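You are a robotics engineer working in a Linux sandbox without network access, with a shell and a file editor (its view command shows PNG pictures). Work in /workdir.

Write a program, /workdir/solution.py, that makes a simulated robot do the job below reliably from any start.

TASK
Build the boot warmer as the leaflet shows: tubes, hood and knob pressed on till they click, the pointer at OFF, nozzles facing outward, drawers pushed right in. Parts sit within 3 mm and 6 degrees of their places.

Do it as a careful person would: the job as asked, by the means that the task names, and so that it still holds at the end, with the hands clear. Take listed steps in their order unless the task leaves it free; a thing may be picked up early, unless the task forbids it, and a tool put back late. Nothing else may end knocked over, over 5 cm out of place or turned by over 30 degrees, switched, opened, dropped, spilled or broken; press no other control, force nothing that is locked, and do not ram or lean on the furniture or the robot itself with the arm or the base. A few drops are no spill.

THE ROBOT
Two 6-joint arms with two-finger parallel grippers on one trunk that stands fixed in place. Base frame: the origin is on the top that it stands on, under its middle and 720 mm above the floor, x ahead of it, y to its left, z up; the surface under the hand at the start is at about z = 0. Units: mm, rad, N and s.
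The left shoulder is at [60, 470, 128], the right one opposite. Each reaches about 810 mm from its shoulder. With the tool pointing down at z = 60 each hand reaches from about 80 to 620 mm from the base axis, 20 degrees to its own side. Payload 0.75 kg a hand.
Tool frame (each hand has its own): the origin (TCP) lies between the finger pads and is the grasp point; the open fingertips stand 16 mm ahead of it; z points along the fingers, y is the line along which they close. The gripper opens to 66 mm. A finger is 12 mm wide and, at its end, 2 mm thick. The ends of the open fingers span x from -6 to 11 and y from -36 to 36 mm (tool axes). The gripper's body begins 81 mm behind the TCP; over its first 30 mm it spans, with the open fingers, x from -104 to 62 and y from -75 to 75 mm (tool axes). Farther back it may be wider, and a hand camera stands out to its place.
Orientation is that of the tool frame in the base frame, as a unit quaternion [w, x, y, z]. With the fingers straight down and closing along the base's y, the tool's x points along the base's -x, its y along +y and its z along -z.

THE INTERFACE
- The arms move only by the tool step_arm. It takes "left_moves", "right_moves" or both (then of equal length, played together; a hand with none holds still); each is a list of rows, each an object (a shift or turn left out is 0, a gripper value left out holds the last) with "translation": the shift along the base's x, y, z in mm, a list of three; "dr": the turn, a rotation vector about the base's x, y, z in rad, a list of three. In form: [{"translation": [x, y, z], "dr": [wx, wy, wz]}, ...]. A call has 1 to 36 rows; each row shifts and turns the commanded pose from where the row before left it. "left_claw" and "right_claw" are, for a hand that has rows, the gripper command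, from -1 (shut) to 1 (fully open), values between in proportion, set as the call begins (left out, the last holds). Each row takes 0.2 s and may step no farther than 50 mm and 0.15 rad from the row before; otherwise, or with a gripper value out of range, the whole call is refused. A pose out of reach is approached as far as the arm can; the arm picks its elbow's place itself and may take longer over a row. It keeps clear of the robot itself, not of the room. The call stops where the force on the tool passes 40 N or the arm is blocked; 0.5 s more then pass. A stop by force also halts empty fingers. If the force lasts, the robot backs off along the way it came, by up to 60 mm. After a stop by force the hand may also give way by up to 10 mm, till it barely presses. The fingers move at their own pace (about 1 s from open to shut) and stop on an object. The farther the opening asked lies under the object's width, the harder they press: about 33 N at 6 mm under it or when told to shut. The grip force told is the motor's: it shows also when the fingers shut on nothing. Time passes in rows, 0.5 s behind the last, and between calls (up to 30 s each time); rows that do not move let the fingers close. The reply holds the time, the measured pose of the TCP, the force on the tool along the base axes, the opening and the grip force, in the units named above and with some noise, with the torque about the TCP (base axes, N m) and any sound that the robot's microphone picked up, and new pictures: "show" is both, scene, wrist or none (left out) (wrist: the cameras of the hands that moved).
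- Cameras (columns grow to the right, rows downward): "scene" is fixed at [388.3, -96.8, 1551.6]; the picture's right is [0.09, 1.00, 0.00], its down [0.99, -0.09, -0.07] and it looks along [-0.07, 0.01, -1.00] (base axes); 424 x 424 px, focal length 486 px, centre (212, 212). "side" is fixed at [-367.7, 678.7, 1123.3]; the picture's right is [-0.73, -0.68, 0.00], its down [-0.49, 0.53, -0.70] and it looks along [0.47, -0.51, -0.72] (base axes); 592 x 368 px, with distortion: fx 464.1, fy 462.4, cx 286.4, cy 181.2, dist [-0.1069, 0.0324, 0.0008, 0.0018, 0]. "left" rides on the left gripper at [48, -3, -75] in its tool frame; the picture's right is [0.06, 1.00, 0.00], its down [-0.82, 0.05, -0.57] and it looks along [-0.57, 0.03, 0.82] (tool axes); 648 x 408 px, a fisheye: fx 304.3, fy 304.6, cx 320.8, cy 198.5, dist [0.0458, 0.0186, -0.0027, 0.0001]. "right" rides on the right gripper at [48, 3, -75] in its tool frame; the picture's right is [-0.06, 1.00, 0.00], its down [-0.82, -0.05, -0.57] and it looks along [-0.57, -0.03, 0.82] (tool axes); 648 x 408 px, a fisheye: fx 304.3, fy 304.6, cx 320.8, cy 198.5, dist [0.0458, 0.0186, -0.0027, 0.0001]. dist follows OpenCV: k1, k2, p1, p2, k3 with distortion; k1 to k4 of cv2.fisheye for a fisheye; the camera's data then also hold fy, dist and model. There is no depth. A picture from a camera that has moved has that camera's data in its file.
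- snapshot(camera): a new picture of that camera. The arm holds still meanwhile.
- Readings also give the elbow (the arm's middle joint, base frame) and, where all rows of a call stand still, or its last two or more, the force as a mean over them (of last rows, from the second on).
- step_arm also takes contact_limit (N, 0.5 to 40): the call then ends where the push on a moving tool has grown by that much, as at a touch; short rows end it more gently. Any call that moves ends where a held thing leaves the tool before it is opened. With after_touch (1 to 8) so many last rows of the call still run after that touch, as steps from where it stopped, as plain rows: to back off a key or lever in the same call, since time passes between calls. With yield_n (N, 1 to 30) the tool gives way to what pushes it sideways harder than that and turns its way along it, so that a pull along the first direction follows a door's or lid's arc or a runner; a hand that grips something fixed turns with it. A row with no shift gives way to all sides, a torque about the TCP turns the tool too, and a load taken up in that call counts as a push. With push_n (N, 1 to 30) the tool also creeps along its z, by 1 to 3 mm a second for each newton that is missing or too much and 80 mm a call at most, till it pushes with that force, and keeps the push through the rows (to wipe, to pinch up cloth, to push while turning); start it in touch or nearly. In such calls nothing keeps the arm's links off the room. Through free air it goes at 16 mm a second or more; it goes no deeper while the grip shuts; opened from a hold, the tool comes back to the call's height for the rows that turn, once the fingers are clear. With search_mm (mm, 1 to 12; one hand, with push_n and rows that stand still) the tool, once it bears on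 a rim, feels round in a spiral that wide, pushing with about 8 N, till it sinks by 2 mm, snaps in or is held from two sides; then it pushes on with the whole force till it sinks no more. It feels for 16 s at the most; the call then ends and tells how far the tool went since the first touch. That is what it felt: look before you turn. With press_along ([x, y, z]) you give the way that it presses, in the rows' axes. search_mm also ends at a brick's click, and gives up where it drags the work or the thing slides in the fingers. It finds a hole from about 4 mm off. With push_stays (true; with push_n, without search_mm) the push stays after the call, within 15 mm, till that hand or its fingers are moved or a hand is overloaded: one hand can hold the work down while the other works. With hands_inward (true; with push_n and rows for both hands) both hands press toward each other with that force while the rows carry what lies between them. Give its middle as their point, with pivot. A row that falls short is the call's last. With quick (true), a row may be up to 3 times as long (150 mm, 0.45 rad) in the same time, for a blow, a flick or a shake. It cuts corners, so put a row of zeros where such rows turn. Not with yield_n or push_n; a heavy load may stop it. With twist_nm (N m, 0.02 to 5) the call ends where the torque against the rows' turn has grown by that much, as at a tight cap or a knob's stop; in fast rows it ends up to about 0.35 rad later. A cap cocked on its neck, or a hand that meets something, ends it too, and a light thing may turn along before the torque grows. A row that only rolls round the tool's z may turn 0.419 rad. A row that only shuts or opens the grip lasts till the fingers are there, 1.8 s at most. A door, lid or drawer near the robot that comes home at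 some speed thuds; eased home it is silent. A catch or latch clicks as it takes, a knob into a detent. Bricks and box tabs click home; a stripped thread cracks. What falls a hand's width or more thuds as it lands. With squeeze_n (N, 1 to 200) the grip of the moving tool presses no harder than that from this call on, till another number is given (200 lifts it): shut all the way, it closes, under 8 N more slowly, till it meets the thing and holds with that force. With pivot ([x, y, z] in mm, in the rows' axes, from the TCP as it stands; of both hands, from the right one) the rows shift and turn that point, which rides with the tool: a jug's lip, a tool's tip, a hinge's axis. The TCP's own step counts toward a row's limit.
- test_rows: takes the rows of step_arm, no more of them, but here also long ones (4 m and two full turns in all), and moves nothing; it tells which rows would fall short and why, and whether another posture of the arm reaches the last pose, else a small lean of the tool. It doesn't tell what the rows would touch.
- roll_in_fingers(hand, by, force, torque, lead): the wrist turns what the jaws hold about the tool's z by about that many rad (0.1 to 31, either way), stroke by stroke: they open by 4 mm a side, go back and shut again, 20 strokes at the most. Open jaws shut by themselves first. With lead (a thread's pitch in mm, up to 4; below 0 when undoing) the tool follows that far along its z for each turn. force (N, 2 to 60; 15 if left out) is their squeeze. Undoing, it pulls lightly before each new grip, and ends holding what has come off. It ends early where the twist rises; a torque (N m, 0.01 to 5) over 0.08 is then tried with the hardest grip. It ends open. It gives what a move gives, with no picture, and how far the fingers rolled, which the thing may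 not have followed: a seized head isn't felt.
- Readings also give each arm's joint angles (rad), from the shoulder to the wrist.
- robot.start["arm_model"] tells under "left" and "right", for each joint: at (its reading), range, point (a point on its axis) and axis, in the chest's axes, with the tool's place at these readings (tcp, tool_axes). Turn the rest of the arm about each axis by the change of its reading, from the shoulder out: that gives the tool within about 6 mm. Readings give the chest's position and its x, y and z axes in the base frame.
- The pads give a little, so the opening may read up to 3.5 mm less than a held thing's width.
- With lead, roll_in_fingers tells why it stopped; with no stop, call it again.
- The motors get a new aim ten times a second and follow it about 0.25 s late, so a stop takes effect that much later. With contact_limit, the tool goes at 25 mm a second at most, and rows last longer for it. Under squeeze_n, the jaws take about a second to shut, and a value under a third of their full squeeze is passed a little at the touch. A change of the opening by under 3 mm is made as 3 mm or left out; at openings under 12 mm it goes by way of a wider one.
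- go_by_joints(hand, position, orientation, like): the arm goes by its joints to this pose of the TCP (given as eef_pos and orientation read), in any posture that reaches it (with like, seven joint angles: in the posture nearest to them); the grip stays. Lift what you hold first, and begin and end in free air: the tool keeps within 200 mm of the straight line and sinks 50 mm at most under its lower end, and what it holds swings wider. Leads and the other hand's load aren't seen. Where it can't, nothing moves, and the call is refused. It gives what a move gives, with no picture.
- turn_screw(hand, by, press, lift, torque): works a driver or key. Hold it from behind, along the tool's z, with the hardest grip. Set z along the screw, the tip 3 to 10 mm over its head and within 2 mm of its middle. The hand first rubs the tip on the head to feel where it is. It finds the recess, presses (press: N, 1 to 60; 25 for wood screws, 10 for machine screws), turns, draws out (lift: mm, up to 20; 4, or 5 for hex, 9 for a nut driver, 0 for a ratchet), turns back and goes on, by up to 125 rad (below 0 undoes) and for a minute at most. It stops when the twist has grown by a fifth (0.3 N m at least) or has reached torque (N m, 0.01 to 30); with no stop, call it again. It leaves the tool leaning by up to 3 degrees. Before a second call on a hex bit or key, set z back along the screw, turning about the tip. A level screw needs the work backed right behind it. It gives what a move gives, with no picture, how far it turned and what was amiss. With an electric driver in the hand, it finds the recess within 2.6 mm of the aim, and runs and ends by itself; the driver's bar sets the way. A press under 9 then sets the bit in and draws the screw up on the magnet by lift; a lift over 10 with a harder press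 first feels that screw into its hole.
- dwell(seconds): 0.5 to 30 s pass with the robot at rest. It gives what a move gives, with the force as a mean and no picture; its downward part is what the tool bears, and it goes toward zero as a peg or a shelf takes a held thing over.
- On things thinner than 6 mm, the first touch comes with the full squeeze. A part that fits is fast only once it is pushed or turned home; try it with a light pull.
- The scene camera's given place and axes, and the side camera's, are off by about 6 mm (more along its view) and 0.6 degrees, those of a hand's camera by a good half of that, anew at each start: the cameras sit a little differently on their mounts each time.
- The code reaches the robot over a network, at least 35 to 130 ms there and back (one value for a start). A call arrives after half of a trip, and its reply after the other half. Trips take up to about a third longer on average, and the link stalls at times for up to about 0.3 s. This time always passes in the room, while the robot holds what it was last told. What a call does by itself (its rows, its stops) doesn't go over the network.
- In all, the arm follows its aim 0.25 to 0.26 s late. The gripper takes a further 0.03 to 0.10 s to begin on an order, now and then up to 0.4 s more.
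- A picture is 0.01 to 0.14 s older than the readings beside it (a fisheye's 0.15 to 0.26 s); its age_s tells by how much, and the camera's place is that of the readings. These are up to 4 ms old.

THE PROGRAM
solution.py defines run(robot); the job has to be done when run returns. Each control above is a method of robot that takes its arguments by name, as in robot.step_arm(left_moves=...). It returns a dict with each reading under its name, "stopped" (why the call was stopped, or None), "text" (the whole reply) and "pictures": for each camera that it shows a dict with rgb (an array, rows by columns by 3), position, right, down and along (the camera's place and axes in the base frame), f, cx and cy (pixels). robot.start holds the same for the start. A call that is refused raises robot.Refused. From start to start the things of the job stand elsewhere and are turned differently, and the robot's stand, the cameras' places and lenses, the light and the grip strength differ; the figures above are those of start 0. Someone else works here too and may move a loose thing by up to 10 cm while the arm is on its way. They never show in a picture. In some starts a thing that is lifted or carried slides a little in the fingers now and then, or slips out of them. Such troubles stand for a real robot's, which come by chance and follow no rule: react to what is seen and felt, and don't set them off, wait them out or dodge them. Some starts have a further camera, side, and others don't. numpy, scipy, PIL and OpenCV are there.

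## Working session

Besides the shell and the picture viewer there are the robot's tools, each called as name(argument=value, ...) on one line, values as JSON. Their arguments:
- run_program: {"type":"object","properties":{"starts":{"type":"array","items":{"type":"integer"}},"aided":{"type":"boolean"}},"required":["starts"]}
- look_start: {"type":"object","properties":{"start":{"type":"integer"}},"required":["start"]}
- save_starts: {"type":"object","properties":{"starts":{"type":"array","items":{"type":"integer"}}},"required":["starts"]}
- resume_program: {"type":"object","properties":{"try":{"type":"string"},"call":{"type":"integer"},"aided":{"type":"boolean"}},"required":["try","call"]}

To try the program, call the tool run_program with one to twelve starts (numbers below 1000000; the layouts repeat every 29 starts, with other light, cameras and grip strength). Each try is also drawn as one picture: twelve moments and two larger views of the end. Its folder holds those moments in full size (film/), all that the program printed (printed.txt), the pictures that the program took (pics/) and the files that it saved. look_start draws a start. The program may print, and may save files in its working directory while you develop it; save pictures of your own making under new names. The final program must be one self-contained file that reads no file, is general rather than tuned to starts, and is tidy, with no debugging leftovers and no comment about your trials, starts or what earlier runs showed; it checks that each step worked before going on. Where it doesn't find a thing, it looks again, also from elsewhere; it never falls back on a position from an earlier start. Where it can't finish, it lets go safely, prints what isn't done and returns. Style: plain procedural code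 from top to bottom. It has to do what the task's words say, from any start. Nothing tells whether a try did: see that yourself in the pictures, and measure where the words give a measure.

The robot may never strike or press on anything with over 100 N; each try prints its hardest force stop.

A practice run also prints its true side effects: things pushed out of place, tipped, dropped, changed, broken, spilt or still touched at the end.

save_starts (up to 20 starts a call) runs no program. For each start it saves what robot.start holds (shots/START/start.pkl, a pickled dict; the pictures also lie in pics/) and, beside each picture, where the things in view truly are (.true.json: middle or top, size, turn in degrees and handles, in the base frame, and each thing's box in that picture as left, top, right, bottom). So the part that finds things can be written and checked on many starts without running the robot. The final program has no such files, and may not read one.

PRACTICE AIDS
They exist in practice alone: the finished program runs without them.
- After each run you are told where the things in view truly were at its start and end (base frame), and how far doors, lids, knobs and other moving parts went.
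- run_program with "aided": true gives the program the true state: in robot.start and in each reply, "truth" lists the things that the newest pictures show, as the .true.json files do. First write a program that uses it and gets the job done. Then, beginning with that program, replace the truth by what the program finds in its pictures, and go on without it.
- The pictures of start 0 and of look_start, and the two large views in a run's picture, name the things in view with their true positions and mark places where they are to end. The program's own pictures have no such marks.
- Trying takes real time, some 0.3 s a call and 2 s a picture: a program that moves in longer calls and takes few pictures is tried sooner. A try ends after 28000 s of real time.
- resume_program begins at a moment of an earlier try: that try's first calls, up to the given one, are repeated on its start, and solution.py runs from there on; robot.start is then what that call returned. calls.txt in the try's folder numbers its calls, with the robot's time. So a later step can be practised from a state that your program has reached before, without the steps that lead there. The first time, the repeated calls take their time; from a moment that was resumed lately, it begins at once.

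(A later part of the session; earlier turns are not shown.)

```bash
cd /workdir && ls && wc -l src/*.py && cat src/10_geom.py src/50_motion.py
```

```text
__pycache__
dev
pics
runs
shots
solution.py
src
src_v1
start0
tmp
   138 src/10_geom.py
    90 src/20_mesh.py
   182 src/30_vision.py
    33 src/35_hand.py
   159 src/40_things.py
   265 src/50_motion.py
   179 src/60_calibrate.py
   317 src/65_find.py
   208 src/70_plan.py
   322 src/80_handle.py
    80 src/90_main.py
  1973 total
"""Builds the boot warmer with two arms and their hand cameras.

All places are kept in the frame of the work board: its origin lies on the table under the middle of
the base, x points away from the robot and y to the left. Each arm is first calibrated against that
frame. Parts are found and measured by fitting their shapes to the edges in the pictures.
Units are mm, rad, N and s; a pose is a 4 x 4 matrix.
"""
from contextlib import suppress

import cv2
import numpy as np
from scipy.sparse.csgraph import dijkstra
from scipy.spatial import ConvexHull, cKDTree
from scipy.spatial.transform import Rotation

X, Y, Z = np.eye(3)
DEG = np.pi / 180
SIDE = {"left": 1, "right": -1}
OTHER = {"left": "right", "right": "left"}


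class Record:
    """A bundle of named values."""

    def __init__(self, **values):
        vars(self).update(values)


# ---------------------------------------------------------------- poses

def rot(vector):
    return cv2.Rodrigues(np.array(vector, float))[0]


def rotvec(R):
    return Rotation.from_matrix(R).as_rotvec()


def norm(v):
    return np.sqrt(np.einsum("...i,...i", v, v))


def unit(v):
    return v / (norm(v)[..., None] + 1e-12)


def pose(place=(0, 0, 0), turn=(0, 0, 0)):
    T = np.eye(4)
    T[:3, :3] = rot(turn)
    T[:3, 3] = place
    return T


def frame(place, z, y):
    """The pose whose z axis is z and whose y axis lies nearest to y."""
    z = unit(z)
    y = unit(y - z * (z @ y))
    T = pose(place)
    T[:3, :3] = np.column_stack([np.cross(y, z), y, z])
    return T


invert = np.linalg.inv


def apply(T, points):
    return np.asarray(points) @ T[..., :3, :3].swapaxes(-1, -2) + (T[:3, 3] if T.ndim == 2 else T[..., None, :3, 3])


def twist(six):
    return pose(six[3:], six[:3])


def untwist(T):
    return np.r_[rotvec(T[:3, :3]), T[:3, 3]]


def angle(a, b):
    return np.arccos(np.clip(unit(a) @ unit(b), -1, 1))


def grid(*axes):
    return np.stack(np.meshgrid(*axes, indexing="ij"), -1).reshape(-1, len(axes))


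# ---------------------------------------------------------------- the arms

UPPER_ARM, ELBOW_SET, FOREARM, HAND = 300.0, 59.55, 300.0, 199.8
JOINT_LOW = np.array([-2.4, -1.7, 0.62, -2.9, 0.25, -2.95])
JOINT_HIGH = np.array([2.4, 1.15, 2.95, 2.9, 2.12, 2.95])
JOINT_SLACK = np.array([2.2, 10.5, 5.5, 3, 2.5, 2.5]) / 1000
JOINT_STIFFNESS = np.array([100, 320, 240, 63, 110, 30])


def about(axis, angles):
    """Poses turned by these angles about the x, y or z axis (0, 1 or 2)."""
    T = np.tile(np.eye(4), np.shape(angles) + (1, 1))
    i, j = (axis + 1) % 3, (axis + 2) % 3
    T[..., i, i] = T[..., j, j] = np.cos(angles)
    T[..., j, i], T[..., i, j] = np.sin(angles), -np.sin(angles)
    return T


def links(q):
    """Poses of the elbow, the wrist and the tool for the joint angles q, seen from the shoulder."""
    elbow = about(2, q[..., 0]) @ about(1, q[..., 1]) @ pose([ELBOW_SET, 0, UPPER_ARM]) @ about(1, q[..., 2])
    wrist = elbow @ pose(FOREARM * Z) @ about(2, q[..., 3]) @ about(1, q[..., 4])
    return elbow, wrist, wrist @ about(2, q[..., 5]) @ pose(HAND * Z)


def joints_for(T):
    """Joint angles for tool poses seen from the shoulder; out of reach, the elbow comes out straight."""
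    x, y, z = np.moveaxis(T[..., :3, 3] - HAND * T[..., :3, 2], -1, 0)
    upper, bend = np.hypot(ELBOW_SET, UPPER_ARM), np.arctan2(ELBOW_SET, UPPER_ARM)
    fold = np.arccos(np.clip((x * x + y * y + z * z - upper ** 2 - FOREARM ** 2) / (2 * upper * FOREARM), -1, 1))
    waist, elbow = np.arctan2(y, x), fold + bend
    shoulder = np.arctan2(np.hypot(x, y), z) - np.arctan2(FOREARM * np.sin(fold), upper + FOREARM * np.cos(fold)) - bend
    M = about(1, -shoulder - elbow) @ about(2, -waist) @ T
    return np.stack([waist, shoulder, elbow, np.arctan2(M[..., 1, 2], M[..., 0, 2]),
                     np.arccos(np.clip(M[..., 2, 2], -1, 1)), np.arctan2(M[..., 2, 1], -M[..., 2, 0])], -1)


def shoulder_of(hand):
    return pose([60, 470 * SIDE[hand], 128])


def read_tool(reply, hand):
    w, x, y, z = reply[hand + "_orientation"]
    return pose(reply[hand + "_eef_pos"], Rotation.from_quat([x, y, z, w]).as_rotvec())


def read_joints(reply, hand):
    """The six joint angles, signed alike for both arms and refined by the finer reading of the tool's place."""
    q = np.array(reply[hand + "_joint angles"])[[0, 1, 3, 4, 5, 6]]
    q[[0, 3, 5]] *= -SIDE[hand]
    miss = np.array(reply[hand + "_eef_pos"]) - (shoulder_of(hand) @ links(q)[2])[:3, 3]
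    slopes = (links(q + np.eye(6) * 1e-3)[2] - links(q)[2])[:, :3, 3].T
    return q + 1e-3 * slopes.T @ np.linalg.solve(slopes @ slopes.T + 0.01 * np.eye(3), miss)


# ---------------------------------------------------------------- keeping clear

BENCH_END, LEAFLET_FOOT = 615.0, 168.0
HALVES = {"left": np.array([[-340, -50], [230, 630]]), "right": np.array([[-340, -630], [230, 50]])}


def prism_gap(out, above):
    return np.hypot(np.maximum(out, 0), np.maximum(above, 0)) + np.minimum(np.maximum(out, above), 0)


def support_gap(work, points):
    """How far points lie from the table, the board with its holders, and the base."""
    x, y, z = np.moveaxis(apply(invert(work.board).astype(points.dtype), points), -1, 0)
    gaps = [z, prism_gap(np.maximum(np.abs(x) - 145, np.abs(y) - 420), z - BOARD_TOP),
            prism_gap(np.abs(np.hypot(x - 78, np.abs(np.abs(y) - 255) - 40) - 15.6) - 2.5, z - HOLDER_TOP),
            prism_gap(np.abs(np.hypot(np.abs(x - 67.5) - 37.5, np.abs(y) - 385) - 16.3) - 2.5, z - HOLDER_TOP)]
    x, y, z = np.moveaxis(apply(invert(work.base).astype(points.dtype), points), -1, 0)
    gaps += [prism_gap(np.hypot(np.maximum(np.abs(x) - 65, 0), np.maximum(np.abs(y) - 115, 0)) - 15, z - BASE_TOP),
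             prism_gap(np.maximum(np.abs(x - 22) - 36, np.abs(y) - 25.5), z - WELL_TOP),
             prism_gap(np.hypot(x - SPINDLE[0], y) - 3, z - 90)]
    return np.minimum.reduce(gaps)


def leaflet_gap(points):
    return np.maximum(0.81 * (LEAFLET_FOOT - points[..., 0]) + 0.59 * points[..., 2], points[..., 2] - 280)


def room_gap(work, points, leeway=0):
    """How far points lie from the leaflets (given some leeway), the cloth between them, the wall, and the robot's mast and feet."""
    x, y, z = np.moveaxis(points, -1, 0)
    gaps = [leaflet_gap(points) + leeway, prism_gap(np.maximum(195 - x, np.abs(y) - 100), z - 50) + leeway,
            y + BENCH_END, np.hypot(x - work.mast[0], y - work.mast[1]) - 60]
    for arm in work.arms.values():
        out = np.hypot(x - arm.stand[0, 3], y - arm.stand[1, 3])
        gaps += [prism_gap(out - 104, z - 20), prism_gap(out - 55, z - 170)]
    return np.minimum.reduce(gaps)


def part_cloud(work, but=()):
    """A search tree over the surfaces of the parts that lie or stand somewhere, with each point's normal and part."""
    parts = [part for part in work.parts if part not in but]
    tree = cKDTree(np.vstack([[[0, 0, -1000.0]], *[apply(part.T, part.kind.points) for part in parts]]), balanced_tree=False)
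    normals = np.vstack([Z, *[part.kind.normals @ part.T[:3, :3].T for part in parts]])
    owners = np.repeat(np.array([None, *parts], object), [1, *[len(part.kind.points) for part in parts]])
    return Record(tree=tree, normals=normals, owners=owners)


def nearest(cloud, points, reach):
    """For each point, the distance and the number of the cloud's nearest point; 100 and 0 where none is within reach."""
    distances, numbers = np.full(points.shape[:-1], 100.0), np.zeros(points.shape[:-1], int)
    low = points[..., 2] < cloud.tree.maxes[2] + reach
    distances[low], numbers[low] = cloud.tree.query(points[low], distance_upper_bound=reach)
    return np.minimum(distances, 100), numbers % cloud.tree.n


def gaps(work, arm, qs, opening, cloud, load=np.zeros((0, 3))):
    """For each posture: the least room toward fixed things; and for each point of the arm: its room toward the nearest part, and that part."""
    elbow, wrist, tool = (arm.stand @ T for T in links(qs + arm.offsets))
    groups = [(hand_points(opening), tool, 0), (BODY_POINTS, tool, 7), (load, tool, 0),
              (FOREARM_POINTS, elbow, 42), (WRIST_POINTS, wrist, 45), ([-ELBOW_SET * X], elbow @ about(1, -qs[:, 2]), 48)]
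    points = np.concatenate([apply(T, group) for group, T, _ in groups], 1)
    radii = np.concatenate([np.full(len(group), radius) for group, _, radius in groups])
    loose, numbers = np.concatenate([nearest(cloud, points[:, radii < 10], 28), nearest(cloud, points[:, radii > 10], 70)], 2)
    points = points.astype(np.float32)
    fixed = np.minimum.reduce([support_gap(work, points), room_gap(work, points, 16 * (radii == 0)), points[..., 2] - work.unseen_height]) - radii
    as_read = apply(links(qs)[2], np.vstack([groups[0][0], groups[1][0]]))
    guarded = prism_gap(np.hypot(as_read[..., 0], as_read[..., 1]) - 113, as_read[..., 2] + 43)
    return np.minimum(fixed.min(1), guarded.min(1)), loose - radii, cloud.owners[numbers.astype(int)]


# ---------------------------------------------------------------- moving

class Trouble(Exception):
    """A step did not work."""


class NoWay(Trouble):
    """The arm has no free way to where it should go, and has not moved."""


def tool_pose(arm, q=None):
    return arm.stand @ links((arm.q if q is None else q) + arm.offsets)[2]


def solve(arm, T):
    return joints_for(invert(arm.stand) @ T) - arm.offsets


def strain(qs):
    """The cost of postures: it grows toward the joints' limits and is infinite beyond them."""
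    room = np.minimum(qs - JOINT_LOW, JOINT_HIGH - qs)
    return np.where(room.min(-1) > 0, (ramp(room, 0.4, 0) ** 2) @ [1, 1, 1.5, 1, 1.5, 1], np.inf)


def within_limits(qs):
    return (qs > JOINT_LOW - 0.09).all() and (qs < JOINT_HIGH + 0.09).all()


def take_readings(work, reply):
    for arm in work.arms.values():
        arm.q, arm.opening = read_joints(reply, arm.hand), reply[arm.hand + "_opening"]
        arm.force = np.array(reply[arm.hand + "_ft_force"])


def step(work, arm, rows, opening=None, **options):
    if opening is not None:
        options[arm.hand + "_claw"] = float(np.clip(opening / 33 - 1, -1, 1))
    try:
        reply = work.robot.step_arm(**{arm.hand + "_moves": rows}, **options)
    except work.robot.Refused as refusal:
        raise Trouble(str(refusal)) from None
    take_readings(work, reply)
    work.clicks += any(line.startswith("heard") and "snap" in line for line in reply["text"].splitlines())
    if reply["stopped"]:
        arm.lead = np.zeros(6)
        raise Trouble(reply["stopped"])
    return reply


def drive(work, arm, commands, picture=False, **options):
    """Moves the command as from the first of these postures through the others; returns the reply."""
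    rows, start, tools = [], arm.q, links(np.array(commands))[2]
    for a, b in zip(tools, tools[1:]):
        shift, turn = b[:3, 3] - a[:3, 3], rotvec(b[:3, :3] @ a[:3, :3].T)
        count = int(max(norm(shift) / 49, norm(turn) / 0.148)) + 1
        rows += [{"translation": (shift / count).tolist(), "dr": (turn / count).tolist()}] * count
    rows += [{}, {}] * picture
    while len(rows) > 36:
        step(work, arm, rows[:34], **options)
        rows = rows[34:]
    reply = step(work, arm, rows, show="wrist" if picture else "none", **options)
    arm.lead = arm.lead + commands[-1] - commands[0] - (arm.q - start)
    return reply


def steer(work, arm, postures, touching=False, **options):
    """Goes through postures on straight lines in joint space, leading each joint by what its friction holds back.

    arm.lead is how far the command lies ahead of the joints. In free air, any more of it than friction explains is sag.
    """
    path = [arm.q]
    for q in postures:
        tools = links(np.linspace(path[-1], q, 21))[2]
        turns = Rotation.from_matrix(tools[1:, :3, :3] @ tools[:-1, :3, :3].swapaxes(1, 2)).magnitude()
        effort = np.maximum(np.maximum(norm(np.diff(tools[:, :3, 3], axis=0)) / 34, turns / 0.115), np.abs(q - path[-1]).max() / 4)
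        run = np.r_[0, np.cumsum(effort + 1e-9)]
        shares = np.interp(np.linspace(0, run[-1], int(run[-1]) + 2)[1:], run, np.linspace(0, 1, 21))
        path += list(path[-1] + shares[:, None] * (q - path[-1]))
    commands, lead = [arm.q], np.clip(arm.lead, -JOINT_SLACK, JOINT_SLACK) * (not touching)
    for before, after in zip(path, path[1:]):
        lead = np.where(np.abs(after - before) > 0.0012, np.sign(after - before) * JOINT_SLACK, lead)
        commands.append(after + lead - arm.lead)
    reply = drive(work, arm, commands, **options)
    if not touching:
        arm.lead = np.clip(arm.lead, -JOINT_SLACK, JOINT_SLACK)
    return reply


def glide(work, arm, T, pace=0.5, **options):
    """Takes the tool to the pose T on a straight line."""
    now = tool_pose(arm)
    shift, turn = T[:3, 3] - now[:3, 3], rotvec(now[:3, :3].T @ T[:3, :3])
    shares = np.linspace(0, 1, int(max(norm(shift) / (33 * pace), norm(turn) / (0.11 * pace))) + 2)[1:]
    postures = solve(arm, np.array([pose(shift * share) @ now @ pose(turn=turn * share) for share in shares]))
    if np.abs(np.diff([arm.q, *postures], axis=0)).max() > 0.6 or (postures[:, 2] < 0.35).any():
        raise NoWay("the arm cannot go straight there")
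    return steer(work, arm, postures, **options)


def settle(work, arm, T, point=np.zeros(3), within=(1, 1, 1), tries=6):
    """Corrects the tool's pose until a point that rides with it is this near its aim, along the board's axes."""
    for _ in range(tries):
        now = tool_pose(arm)
        miss = norm((apply(now, point) - apply(T, point)) / within)
        if miss < 1 and norm(rotvec(now[:3, :3] @ T[:3, :3].T)) < 0.015:
            return True
        if norm(arm.force) > 14:
            raise Trouble("something is in the way")
        glide(work, arm, T)
    return False


def rest_posture(arm, roll):
    """The arm drawn up over its own end of the bench."""
    return np.array([-0.3 * SIDE[arm.hand], -0.15, 1.25, 0, 1.7, roll])


def route(work, arm, goal, opening, load=np.zeros((0, 3)), but=()):
    """Postures on a short, free way to the posture goal, or None."""
    cloud = part_cloud(work, but)

    def room(qs):
        fixed, loose, _ = gaps(work, arm, qs, opening, cloud, load)
        return np.minimum(fixed, loose.min(1))

    def length(a, b):
        return np.abs((a - b) * [500, 500, 400, 200, 250, 130]).sum(-1)

    def needed(qs):
        return np.minimum(np.minimum(ends[0] + climb * length(qs, arm.q), ends[1] + climb * length(qs, goal)) - 2, 10 + 100 * climb)

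    def search(vias):
        vias = vias[strain(vias) < np.inf]
        stops = np.vstack([arm.q, goal, vias[room(vias) > needed(vias)]])
        lengths, checked = length(stops[:, None], stops) + 60, np.eye(len(stops), dtype=bool)
        for _ in range(150):
            before = dijkstra(lengths, indices=1, return_predecessors=True)[1]
            if before[0] < 0:
                break
            way = [0]
            while way[-1] != 1:
                way.append(before[way[-1]])
            for i, j in zip(way, way[1:]):
                qs = np.linspace(stops[i], stops[j], int(lengths[i, j] / 28) + 4)[1:-1]
                if not checked[i, j] and any((room(qs[k::4]) < needed(qs[k::4])).any() for k in (2, 0, 1, 3)):
                    lengths[i, j] = lengths[j, i] = 0
                    break
                checked[i, j] = checked[j, i] = True
            else:
                return stops[way[1:]]
        return None

    ends, near, far = room(np.array([arm.q, goal])), [], []
    if ends[1] < -5 or not within_limits(goal):
        return None
    for q in (arm.q, goal):
        tool = tool_pose(arm, q)
        inward = unit(tool[:3, 3] * [-1, -1, 0])
        shifts = [45 * Z, 100 * Z, 170 * Z, -50 * tool[:3, 2], 60 * Z - 70 * tool[:3, 2], 150 * Z - 90 * tool[:3, 2], 90 * (Z + inward)]
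        near += [via for via in solve(arm, np.array([pose(shift) @ tool for shift in shifts])) if np.abs(via - q).max() < 1.5]
        far += [np.r_[q[0], -0.5, 1.5, q[3:]], np.r_[q[0], -0.1, 1.2, q[3:]], np.r_[q[0], -0.1, 1.2, 0, 1.5, q[5]]]
        far += [rest_posture(arm, q[5]), np.r_[-0.7 * SIDE[arm.hand], -0.1, 1.2, q[3:]]]
    vias = np.array(near + far)
    for more, climb in ((0, 0.1), (20, 0.04), (50, 0.01)):
        others = np.vstack([[arm.q, goal] * 4, vias])[work.dice.integers(len(vias) + 8, size=more)]
        way = search(np.vstack([vias, others + work.dice.normal([0, -0.1, 0, 0, 0, 0], 0.2, (more, 6))]))
        if way is not None:
            return way
    return None


def travel(work, arm, goal, opening=None, **options):
    """Takes the arm, with what it holds, through free air to the posture goal."""
    load = apply(arm.held.in_hand, arm.held.kind.few) if arm.held else np.zeros((0, 3))
    way = route(work, arm, goal, max(arm.opening, opening or 0), load, [arm.held])
    if way is None:
        raise NoWay("no free way")
    return steer(work, arm, way, opening=opening, **options)


def press(work, arm, force):
    """Shifts the command by as much as the tool's push on what it touches differs from this force."""
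    slopes = (tool_pose(arm, arm.q + 1e-3 * np.eye(6)) - tool_pose(arm))[:, :3] @ [*PINCH, 1]
    drive(work, arm, [arm.q, arm.q + slopes @ (force + arm.force) / JOINT_STIFFNESS])


def ease(work, arm):
    """Lets the arm bear on nothing."""
    steer(work, arm, [arm.q], touching=True)
    for _ in range(4):
        if norm(arm.force) > 4.5:
            press(work, arm, np.zeros(3))
    arm.lead = np.zeros(6)
```

```bash
cd /workdir && cat src/80_handle.py
```

```text
# ---------------------------------------------------------------- handling the parts

SLIPS = [pose([x, 0, z], turn * Y) for x, z, turn in grid(np.arange(-8, 9, 4), np.arange(-15, 11, 5), np.arange(-2, 3) * 0.22)]
PECKS = sorted(grid(*[1.5 * np.arange(-2, 3)] * 2), key=lambda offset: norm(offset * [1, 1.1]))[:21]


def is_holding(arm):
    return arm.held is not None and arm.opening > 0.6 * arm.held.width


def held_pose(arm):
    return tool_pose(arm) @ arm.held.in_hand


def sight_held(arm, view):
    """Measures how the held part lies in the fingers; if it fits worse than before, tries the ways it may have slipped."""
    def from_pose(start, reaches, spacing=3):
        return fit(part.kind.model, start, [view], [0.02, 0.04, 0.02, 1, 0.6, 1], reaches, pinch, spacing=spacing)

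    if not is_holding(arm):
        raise Trouble("it has slipped out")
    part, pinch, fine = arm.held, view.tool @ pose(PINCH), (5, 3.5, 2.5, 2)
    T = view.tool @ part.in_hand
    found = likeliest([from_pose(T, fine), from_pose(T, (14, 9, *fine))], 0.02)
    if not 0 < 0.9 * part.met_in_hand < found.met or norm(found.moved * [30, 30, 30, 1, 1, 1]) > 1.5:
        centred = pose(-PINCH - Y * apply(part.in_hand, part.pinched)[1]) @ part.in_hand
        rough, starts = [from_pose(pinch @ slip @ centred, (16, 10, 5), 9) for slip in SLIPS], []
        for tried in sorted(rough, key=lambda tried: -tried.gain):
            if len(starts) < 8 and all(norm(apply(tried.T, part.kind.hull) - apply(start, part.kind.hull)).max() > 2 for start in starts):
                starts.append(tried.T)
        found = likeliest([found, *[from_pose(start, fine) for start in starts]], 0.04)
    note("   held", "%.2f" % found.met, int(found.gain), six(pose(-PINCH) @ invert(view.tool) @ found.T @ invert(part.in_hand) @ pose(PINCH)), "open", arm.opening, off(part.kind, found.T))  #D
    keep(view, part.kind, found.T)  #D
    if found.met > max(0.25, 0.65 * part.met_in_hand):
        part.in_hand, part.met_in_hand = invert(view.tool) @ found.T, found.met
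    part.T = view.tool @ part.in_hand


def sight_support(work, views, place):
    """Measures the base or the board where a berth lies on it; returns the berth's pose as these views see it."""
    on_base = place.seat or place.T[2, 3] > BASE_TOP - 10
    if not (on_base or place.holder):
        return place.T
    local = invert(work.base if on_base else work.board) @ place.T
    seen = (sight_base if on_base else sight_board)(work, views, place.T[:3, 3])
    if seen is None:
        raise Trouble("its place is not where it was")
    place.T = (work.base if on_base else work.board) @ local
    return seen @ local


def take(work, leg):
    """Grips a part; returns False, with the hand still open, if it lies elsewhere than the plan had it."""
    arm, part, views = leg.arm, leg.part, []
    park(work, work.arms[OTHER[arm.hand]])
    tool, part.T = leg.start.tool, part.T @ leg.start.turn
    for back in (60, 30):
        if views:
            glide(work, arm, tool @ pose(-45 * Z))
            reply = glide(work, arm, tool @ pose(-back * Z), picture=True)
        else:
            reply = travel(work, arm, solve(arm, tool @ pose(-back * Z)), leg.start.opening, picture=True)
        views.append(look(arm, reply))
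        found = measure_again(work, part, views)
        if len(views) > 1:
            alone = measure_again(work, part, views[1:])
            found = alone if alone.met > found.met + 0.12 else found
        note("   seen %.2f" % found.met, six(pose(-apply(part.T, part.kind.middle)) @ found.T @ invert(part.T) @ pose(apply(part.T, part.kind.middle))), off(part.kind, found.T))  #D
        keep(views[-1], part.kind, found.T)  #D
        tool = found.T @ part.kind.grips[leg.grip]
        change = untwist(invert(leg.start.tool) @ tool)
        elsewhere = norm(change[3:]) > 7 or norm(change[:3]) > 0.2
        if found.met < (CLEAR_FIT if elsewhere else 0.3):
            raise Trouble("it is not where it was")
        part.T = found.T
        if elsewhere:
            return False
    settle(work, arm, tool @ pose(-12 * Z), PINCH, (1.5, 1.5, 2), 3)
    if not settle(work, arm, tool, PINCH, (1.2, 1.2, 1.2), 4) and norm(tool_pose(arm)[:3, 3] - tool[:3, 3]) > 4:
        raise Trouble("the fingers do not get round it")
    part.in_hand, part.met_in_hand = invert(tool_pose(arm)) @ part.T, 0
    part.width, part.pinched = part.kind.widths[leg.grip], apply(part.kind.grips[leg.grip], PINCH)
    note("   at", six(invert(tool) @ tool_pose(arm)), arm.force)  #D
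    step(work, arm, [{}] * 7, 0)
    note("   shut", arm.opening, part.width, arm.force)  #D
    if abs(arm.opening + 1 - part.width) > 4.5:
        raise Trouble("the grip is wrong")
    arm.held = part
    return True


def lift(work, arm):
    """Raises the held part, at first in short steps that end if it sticks."""
    tool = tool_pose(arm)
    for height in (6, 12, 20):
        glide(work, arm, pose(height * Z) @ tool, 0.2)
        if arm.force[2] < -16:
            raise Trouble("it is stuck")
    sight_held(arm, look(arm, glide(work, arm, pose(LIFT) @ tool, picture=True)))


def distance_to(arm, T, outward):
    """How far the held part still has to go to the pose T."""
    point = apply(invert(arm.held.in_hand), PINCH)
    return (apply(tool_pose(arm), PINCH) - apply(T, point)) @ outward


def feed(work, arm, T, outward):
    """Moves the held part on toward the pose T, and a little beyond, in short steps until it bears on something."""
    aim, free, upright = distance_to(arm, T, outward), min(arm.force @ outward, 2), outward[2] > 0.5
    while aim > -9:
        aim -= 3 if not upright and (aim < 9 or aim > 60) else 5
        glide(work, arm, pose(aim * outward) @ T @ invert(arm.held.in_hand), 0.2, touching=True)
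        lag = distance_to(arm, T, outward) - aim
        note("      feed %.1f lag %.1f" % (aim, lag), (held_pose(arm) - T)[:3, 3], arm.force)  #D
        if lag > (11 if upright else 7) or (arm.force @ outward - free > 6 and lag > 1):
            break


def feel_way_in(work, arm, T, tip):
    """Rubs the held part round on the rim that it bears on; if it sinks in, rights it and moves it on."""
    before = apply(held_pose(arm), tip)
    with suppress(Trouble):
        step(work, arm, [{}], push_n=9, search_mm=3.5, press_along=[0, 0, -1])
    after = apply(held_pose(arm), tip)
    ease(work, arm)
    note("      felt", after - before, (held_pose(arm) - T)[:3, 3], six(held_pose(arm) @ invert(T))[:3])  #D
    if after[2] < before[2] - 1:
        T = pose((apply(held_pose(arm), tip) - apply(T, tip)) * [1, 1, 0]) @ T
        glide(work, arm, pose(distance_to(arm, T, Z) * Z) @ T @ invert(arm.held.in_hand), 0.1, touching=True)
        feed(work, arm, T, Z)


def push_home(work, arm, T, place, tip):
    """Pushes the held part into a berth from its mouth; returns whether it has got there."""
    outward, clicks = unit(place.out), work.clicks
    upright, has_to_click = outward[2] > 0.5, place.seat and place.seat.clicks and not arm.held.seat
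    entered = HOOD_ENTERED if arm.held.kind is HOOD else norm(place.out) - 4
    feed(work, arm, T, outward)
    if not (place.seat or place.holder):
        ease(work, arm)
        return True
    if upright and distance_to(arm, T, outward) > entered and work.clicks == clicks:
        feel_way_in(work, arm, T, tip)
    for force in (12, 18, 24, 29, 33) if has_to_click else (12, 14, 16) if upright else (7, 8, 8):
        left = distance_to(arm, T, outward)
        if (work.clicks > clicks if has_to_click else left < 1.5) or left < -6 or (force > 12 and left > entered + 1):
            break
        press(work, arm, -force * outward)
        note("      press", force, (held_pose(arm) - T)[:3, 3], arm.force, six(held_pose(arm) @ invert(T))[:3])  #D
        if 4 < distance_to(arm, T, outward) < left - 1.5 and work.clicks == clicks:
            feed(work, arm, T, outward)
    ease(work, arm)
    note("      eased", (held_pose(arm) - T)[:3, 3], arm.force)  #D
    return work.clicks > clicks if has_to_click else distance_to(arm, T, outward) < 4.5


def draw_back(work, arm, T, place):
    """Takes the held part out of a berth that it has entered; returns False if it sits fast."""
    outward = unit(place.out)
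    for aim in np.arange(distance_to(arm, T, outward) + 5, norm(place.out) + 6, 5):
        glide(work, arm, pose(aim * outward) @ T @ invert(arm.held.in_hand), 0.2, touching=True)
        if arm.force @ outward < -10 - 6 * outward[2]:
            feed(work, arm, T, outward)
            ease(work, arm)
            return False
    return True


def lowest_point(kind, T, outward):
    heights = apply(T, kind.hull) @ outward
    return kind.hull[heights < heights.min() + 1.5].mean(0)


def check_room(work, arm, T, place):
    """Makes sure that the hand can still bring the part to the pose T as it now holds it."""
    qs = solve(arm, np.array([T, pose(place.out) @ T]) @ invert(arm.held.in_hand))
    fixed, loose, _ = gaps(work, arm, qs, arm.opening, part_cloud(work, [arm.held]))
    if not within_limits(qs) or min(fixed.min(), loose.min()) < -3:
        raise Trouble("it has slipped too far in the fingers")


def put(work, arm, place, turn):
    """Brings the held part to a berth; where it strikes the rim, it tries again a little to one side."""
    part, outward, views = arm.held, unit(place.out), []
    across, tip = frame(np.zeros(3), outward, X)[:3, :2], lowest_point(part.kind, place.T @ turn, outward)
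    upright = outward[2] > 0.5
    reply = travel(work, arm, solve(arm, pose(place.way + 55 * Z * (not upright)) @ place.T @ turn @ invert(part.in_hand)), picture=True)
    for attempt, offset in enumerate([np.zeros(2), *PECKS[:5 if upright else None]]):
        views.append(look(arm, reply))
        sight_held(arm, views[-1])
        T = pose(across @ offset / (1 + upright)) @ sight_support(work, views[:1] + views[1:][-1:], place) @ turn
        check_room(work, arm, T, place)
        mouth = pose(place.out + 5 * outward) @ T @ invert(part.in_hand)
        if attempt:
            settle(work, arm, mouth, apply(part.in_hand, tip), 0.5 + 1.5 * np.abs(outward))
            note("   mouth", offset, apply(held_pose(arm), tip) - apply(T, tip), arm.force)  #D
            if push_home(work, arm, T, place, tip) or not draw_back(work, arm, T, place):
                return
        elif not upright:
            glide(work, arm, pose(17 * outward) @ mouth)
        reply = glide(work, arm, pose(4 * outward) @ mouth, picture=True)
    raise Trouble("it does not go in")


def straighten(work, arm, place, turn):
    """Turns and pushes the held part, which sits badly on its seat, into place."""
    part, outward = arm.held, unit(place.out)
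    view = look(arm, glide(work, arm, tool_pose(arm), picture=True))
    sight_held(arm, view)
    T = sight_support(work, [view], place) @ turn
    for _ in range(3):
        glide(work, arm, pose(distance_to(arm, T, outward) * outward) @ T @ invert(part.in_hand), 0.2)
    push_home(work, arm, T, place, lowest_point(part.kind, T, outward))


def let_go(work, arm, opening):
    """Opens the fingers and draws them back; returns the pictures taken on the way."""
    if is_holding(arm):
        arm.held.T = held_pose(arm)
    arm.held = None
    step(work, arm, [{}] * 5, opening)
    tool = tool_pose(arm)
    glide(work, arm, tool @ pose(-12 * Z), 0.2)
    return [look(arm, glide(work, arm, tool @ pose(-back * Z), picture=True)) for back in (30, 60)]


def check_seat(work, seat, views):
    """Notes how far the part on a seat is off, in shares of what is allowed; returns False if it is not seen there."""
    part, base = seat.part, sight_base(work, views, apply(work.base, seat.T[:3, 3]))
    found = measure_again(work, part, views)
    off_seat = untwist(invert((work.base if base is None else base) @ seat.T) @ found.T)
    note("   placed", part.kind.name, "%.2f" % found.met, off_seat * [57.3, 57.3, 57.3, 1, 1, 1], off(part.kind, found.T))  #D
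    keep(views[-1], part.kind, found.T)  #D
    if base is None or found.met < 0.4 or norm(off_seat[3:]) > 14:
        return False
    part.T = work.base @ invert(base) @ found.T
    out = 0 if seat.clicks else off_seat[3:] @ seat.T[:3, :3].T @ unit(seat.out)
    seat.misfit = max(out / 3, abs(off_seat[2]) / (6 * DEG) * (part.kind in (KNOB, NOZZLE)))
    return True


def inspect(work, seats):
    """Looks at the parts on these seats, each from its own side; one that is not there counts as lost."""
    for arm in work.arms.values():
        mine = [seat for seat in seats if seat.part and (seat.T[1, 3] >= 0) == (arm.hand == "left")]
        for count in (4, 6):
            if mine:
                spots = np.array([apply(work.base @ seat.T, seat.kind.middle) + seat.out / 2 for seat in mine])
                views = list(tour(work, arm, spots, count, (170, 260)))
                mine = [seat for seat in mine if views and not check_seat(work, seat, views)]
        for seat in [seat for seat in mine if not seat.clicks]:
            work.parts.remove(seat.part)
            seat.part = None


def deliver(work, arm, end):
    """Puts the held part at the end of a leg, lets go and checks where it is."""
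    part, seat = arm.held, end.place.seat
    (straighten if part.seat else put)(work, arm, end.place, end.turn)
    if seat:
        part.seat, seat.part, seat.misfit = seat, part, 0
    views = let_go(work, arm, end.opening)
    if not seat:
        found = measure_again(work, part, views)
        note("   left %.2f" % found.met, off(part.kind, found.T))  #D
        part.T = found.T
        if found.met < 0.4:
            review(work, around(part.T[:3, 3], 130), 6)
    elif seat.kind not in (HOOD, *TUBES) and not check_seat(work, seat, views):
        inspect(work, [seat])


def carry(work, leg):
    """Carries out one leg of a plan."""
    if take(work, leg):
        if not leg.part.seat:
            lift(work, leg.arm)
        deliver(work, leg.arm, leg.end)


def set_down(work, arm):
    """Puts the held part into a holder or on a flat place; failing that, lowers it where it is."""
    part = arm.held
    for _ in range(3):
        end = way_out(work, arm) if is_holding(arm) else None
        if end:
            try:
                deliver(work, arm, end)
            except Trouble:
                work.failures.append((arm.hand, apply(end.place.T, part.kind.middle), end.tool))
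                ease(work, arm)
    if is_holding(arm):
        T = held_pose(arm)
        feed(work, arm, pose(-apply(T, part.kind.hull)[:, 2].min() * Z) @ T, Z)
        ease(work, arm)
        let_go(work, arm, min(part.width + 14, 66))


def recover(work, leg):
    """Gets the hand free after a leg has failed, and looks where the parts now are."""
    arm, part = leg.arm, leg.part
    end = leg.end if arm.held else leg.start
    work.failures.append((arm.hand, apply(end.place.T, part.kind.middle), end.tool))
    ease(work, arm)
    place = apply(held_pose(arm) if arm.held else part.T, part.kind.middle)
    if is_holding(arm) and not part.seat and norm(tool_pose(arm)[:3, 3] - leg.start.tool[:3, 3]) > 15:
        set_down(work, arm)
    if arm.held and not is_holding(arm) and not part.seat:
        place = tool_pose(arm)[:3, 3]
        work.parts.remove(part)
    if min(norm((tool_pose(arm) - end.tool)[:3, 3]) for end in (leg.start, leg.end)) < 45:
        let_go(work, arm, end.opening)
    elif arm.held:
        arm.held = None
        step(work, arm, [{}] * 5, 66)
    if part.seat:
        inspect(work, [part.seat])
    elif part.kind in review(work, around(place, 150), 7):
        search_bench(work, [part.kind])
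```

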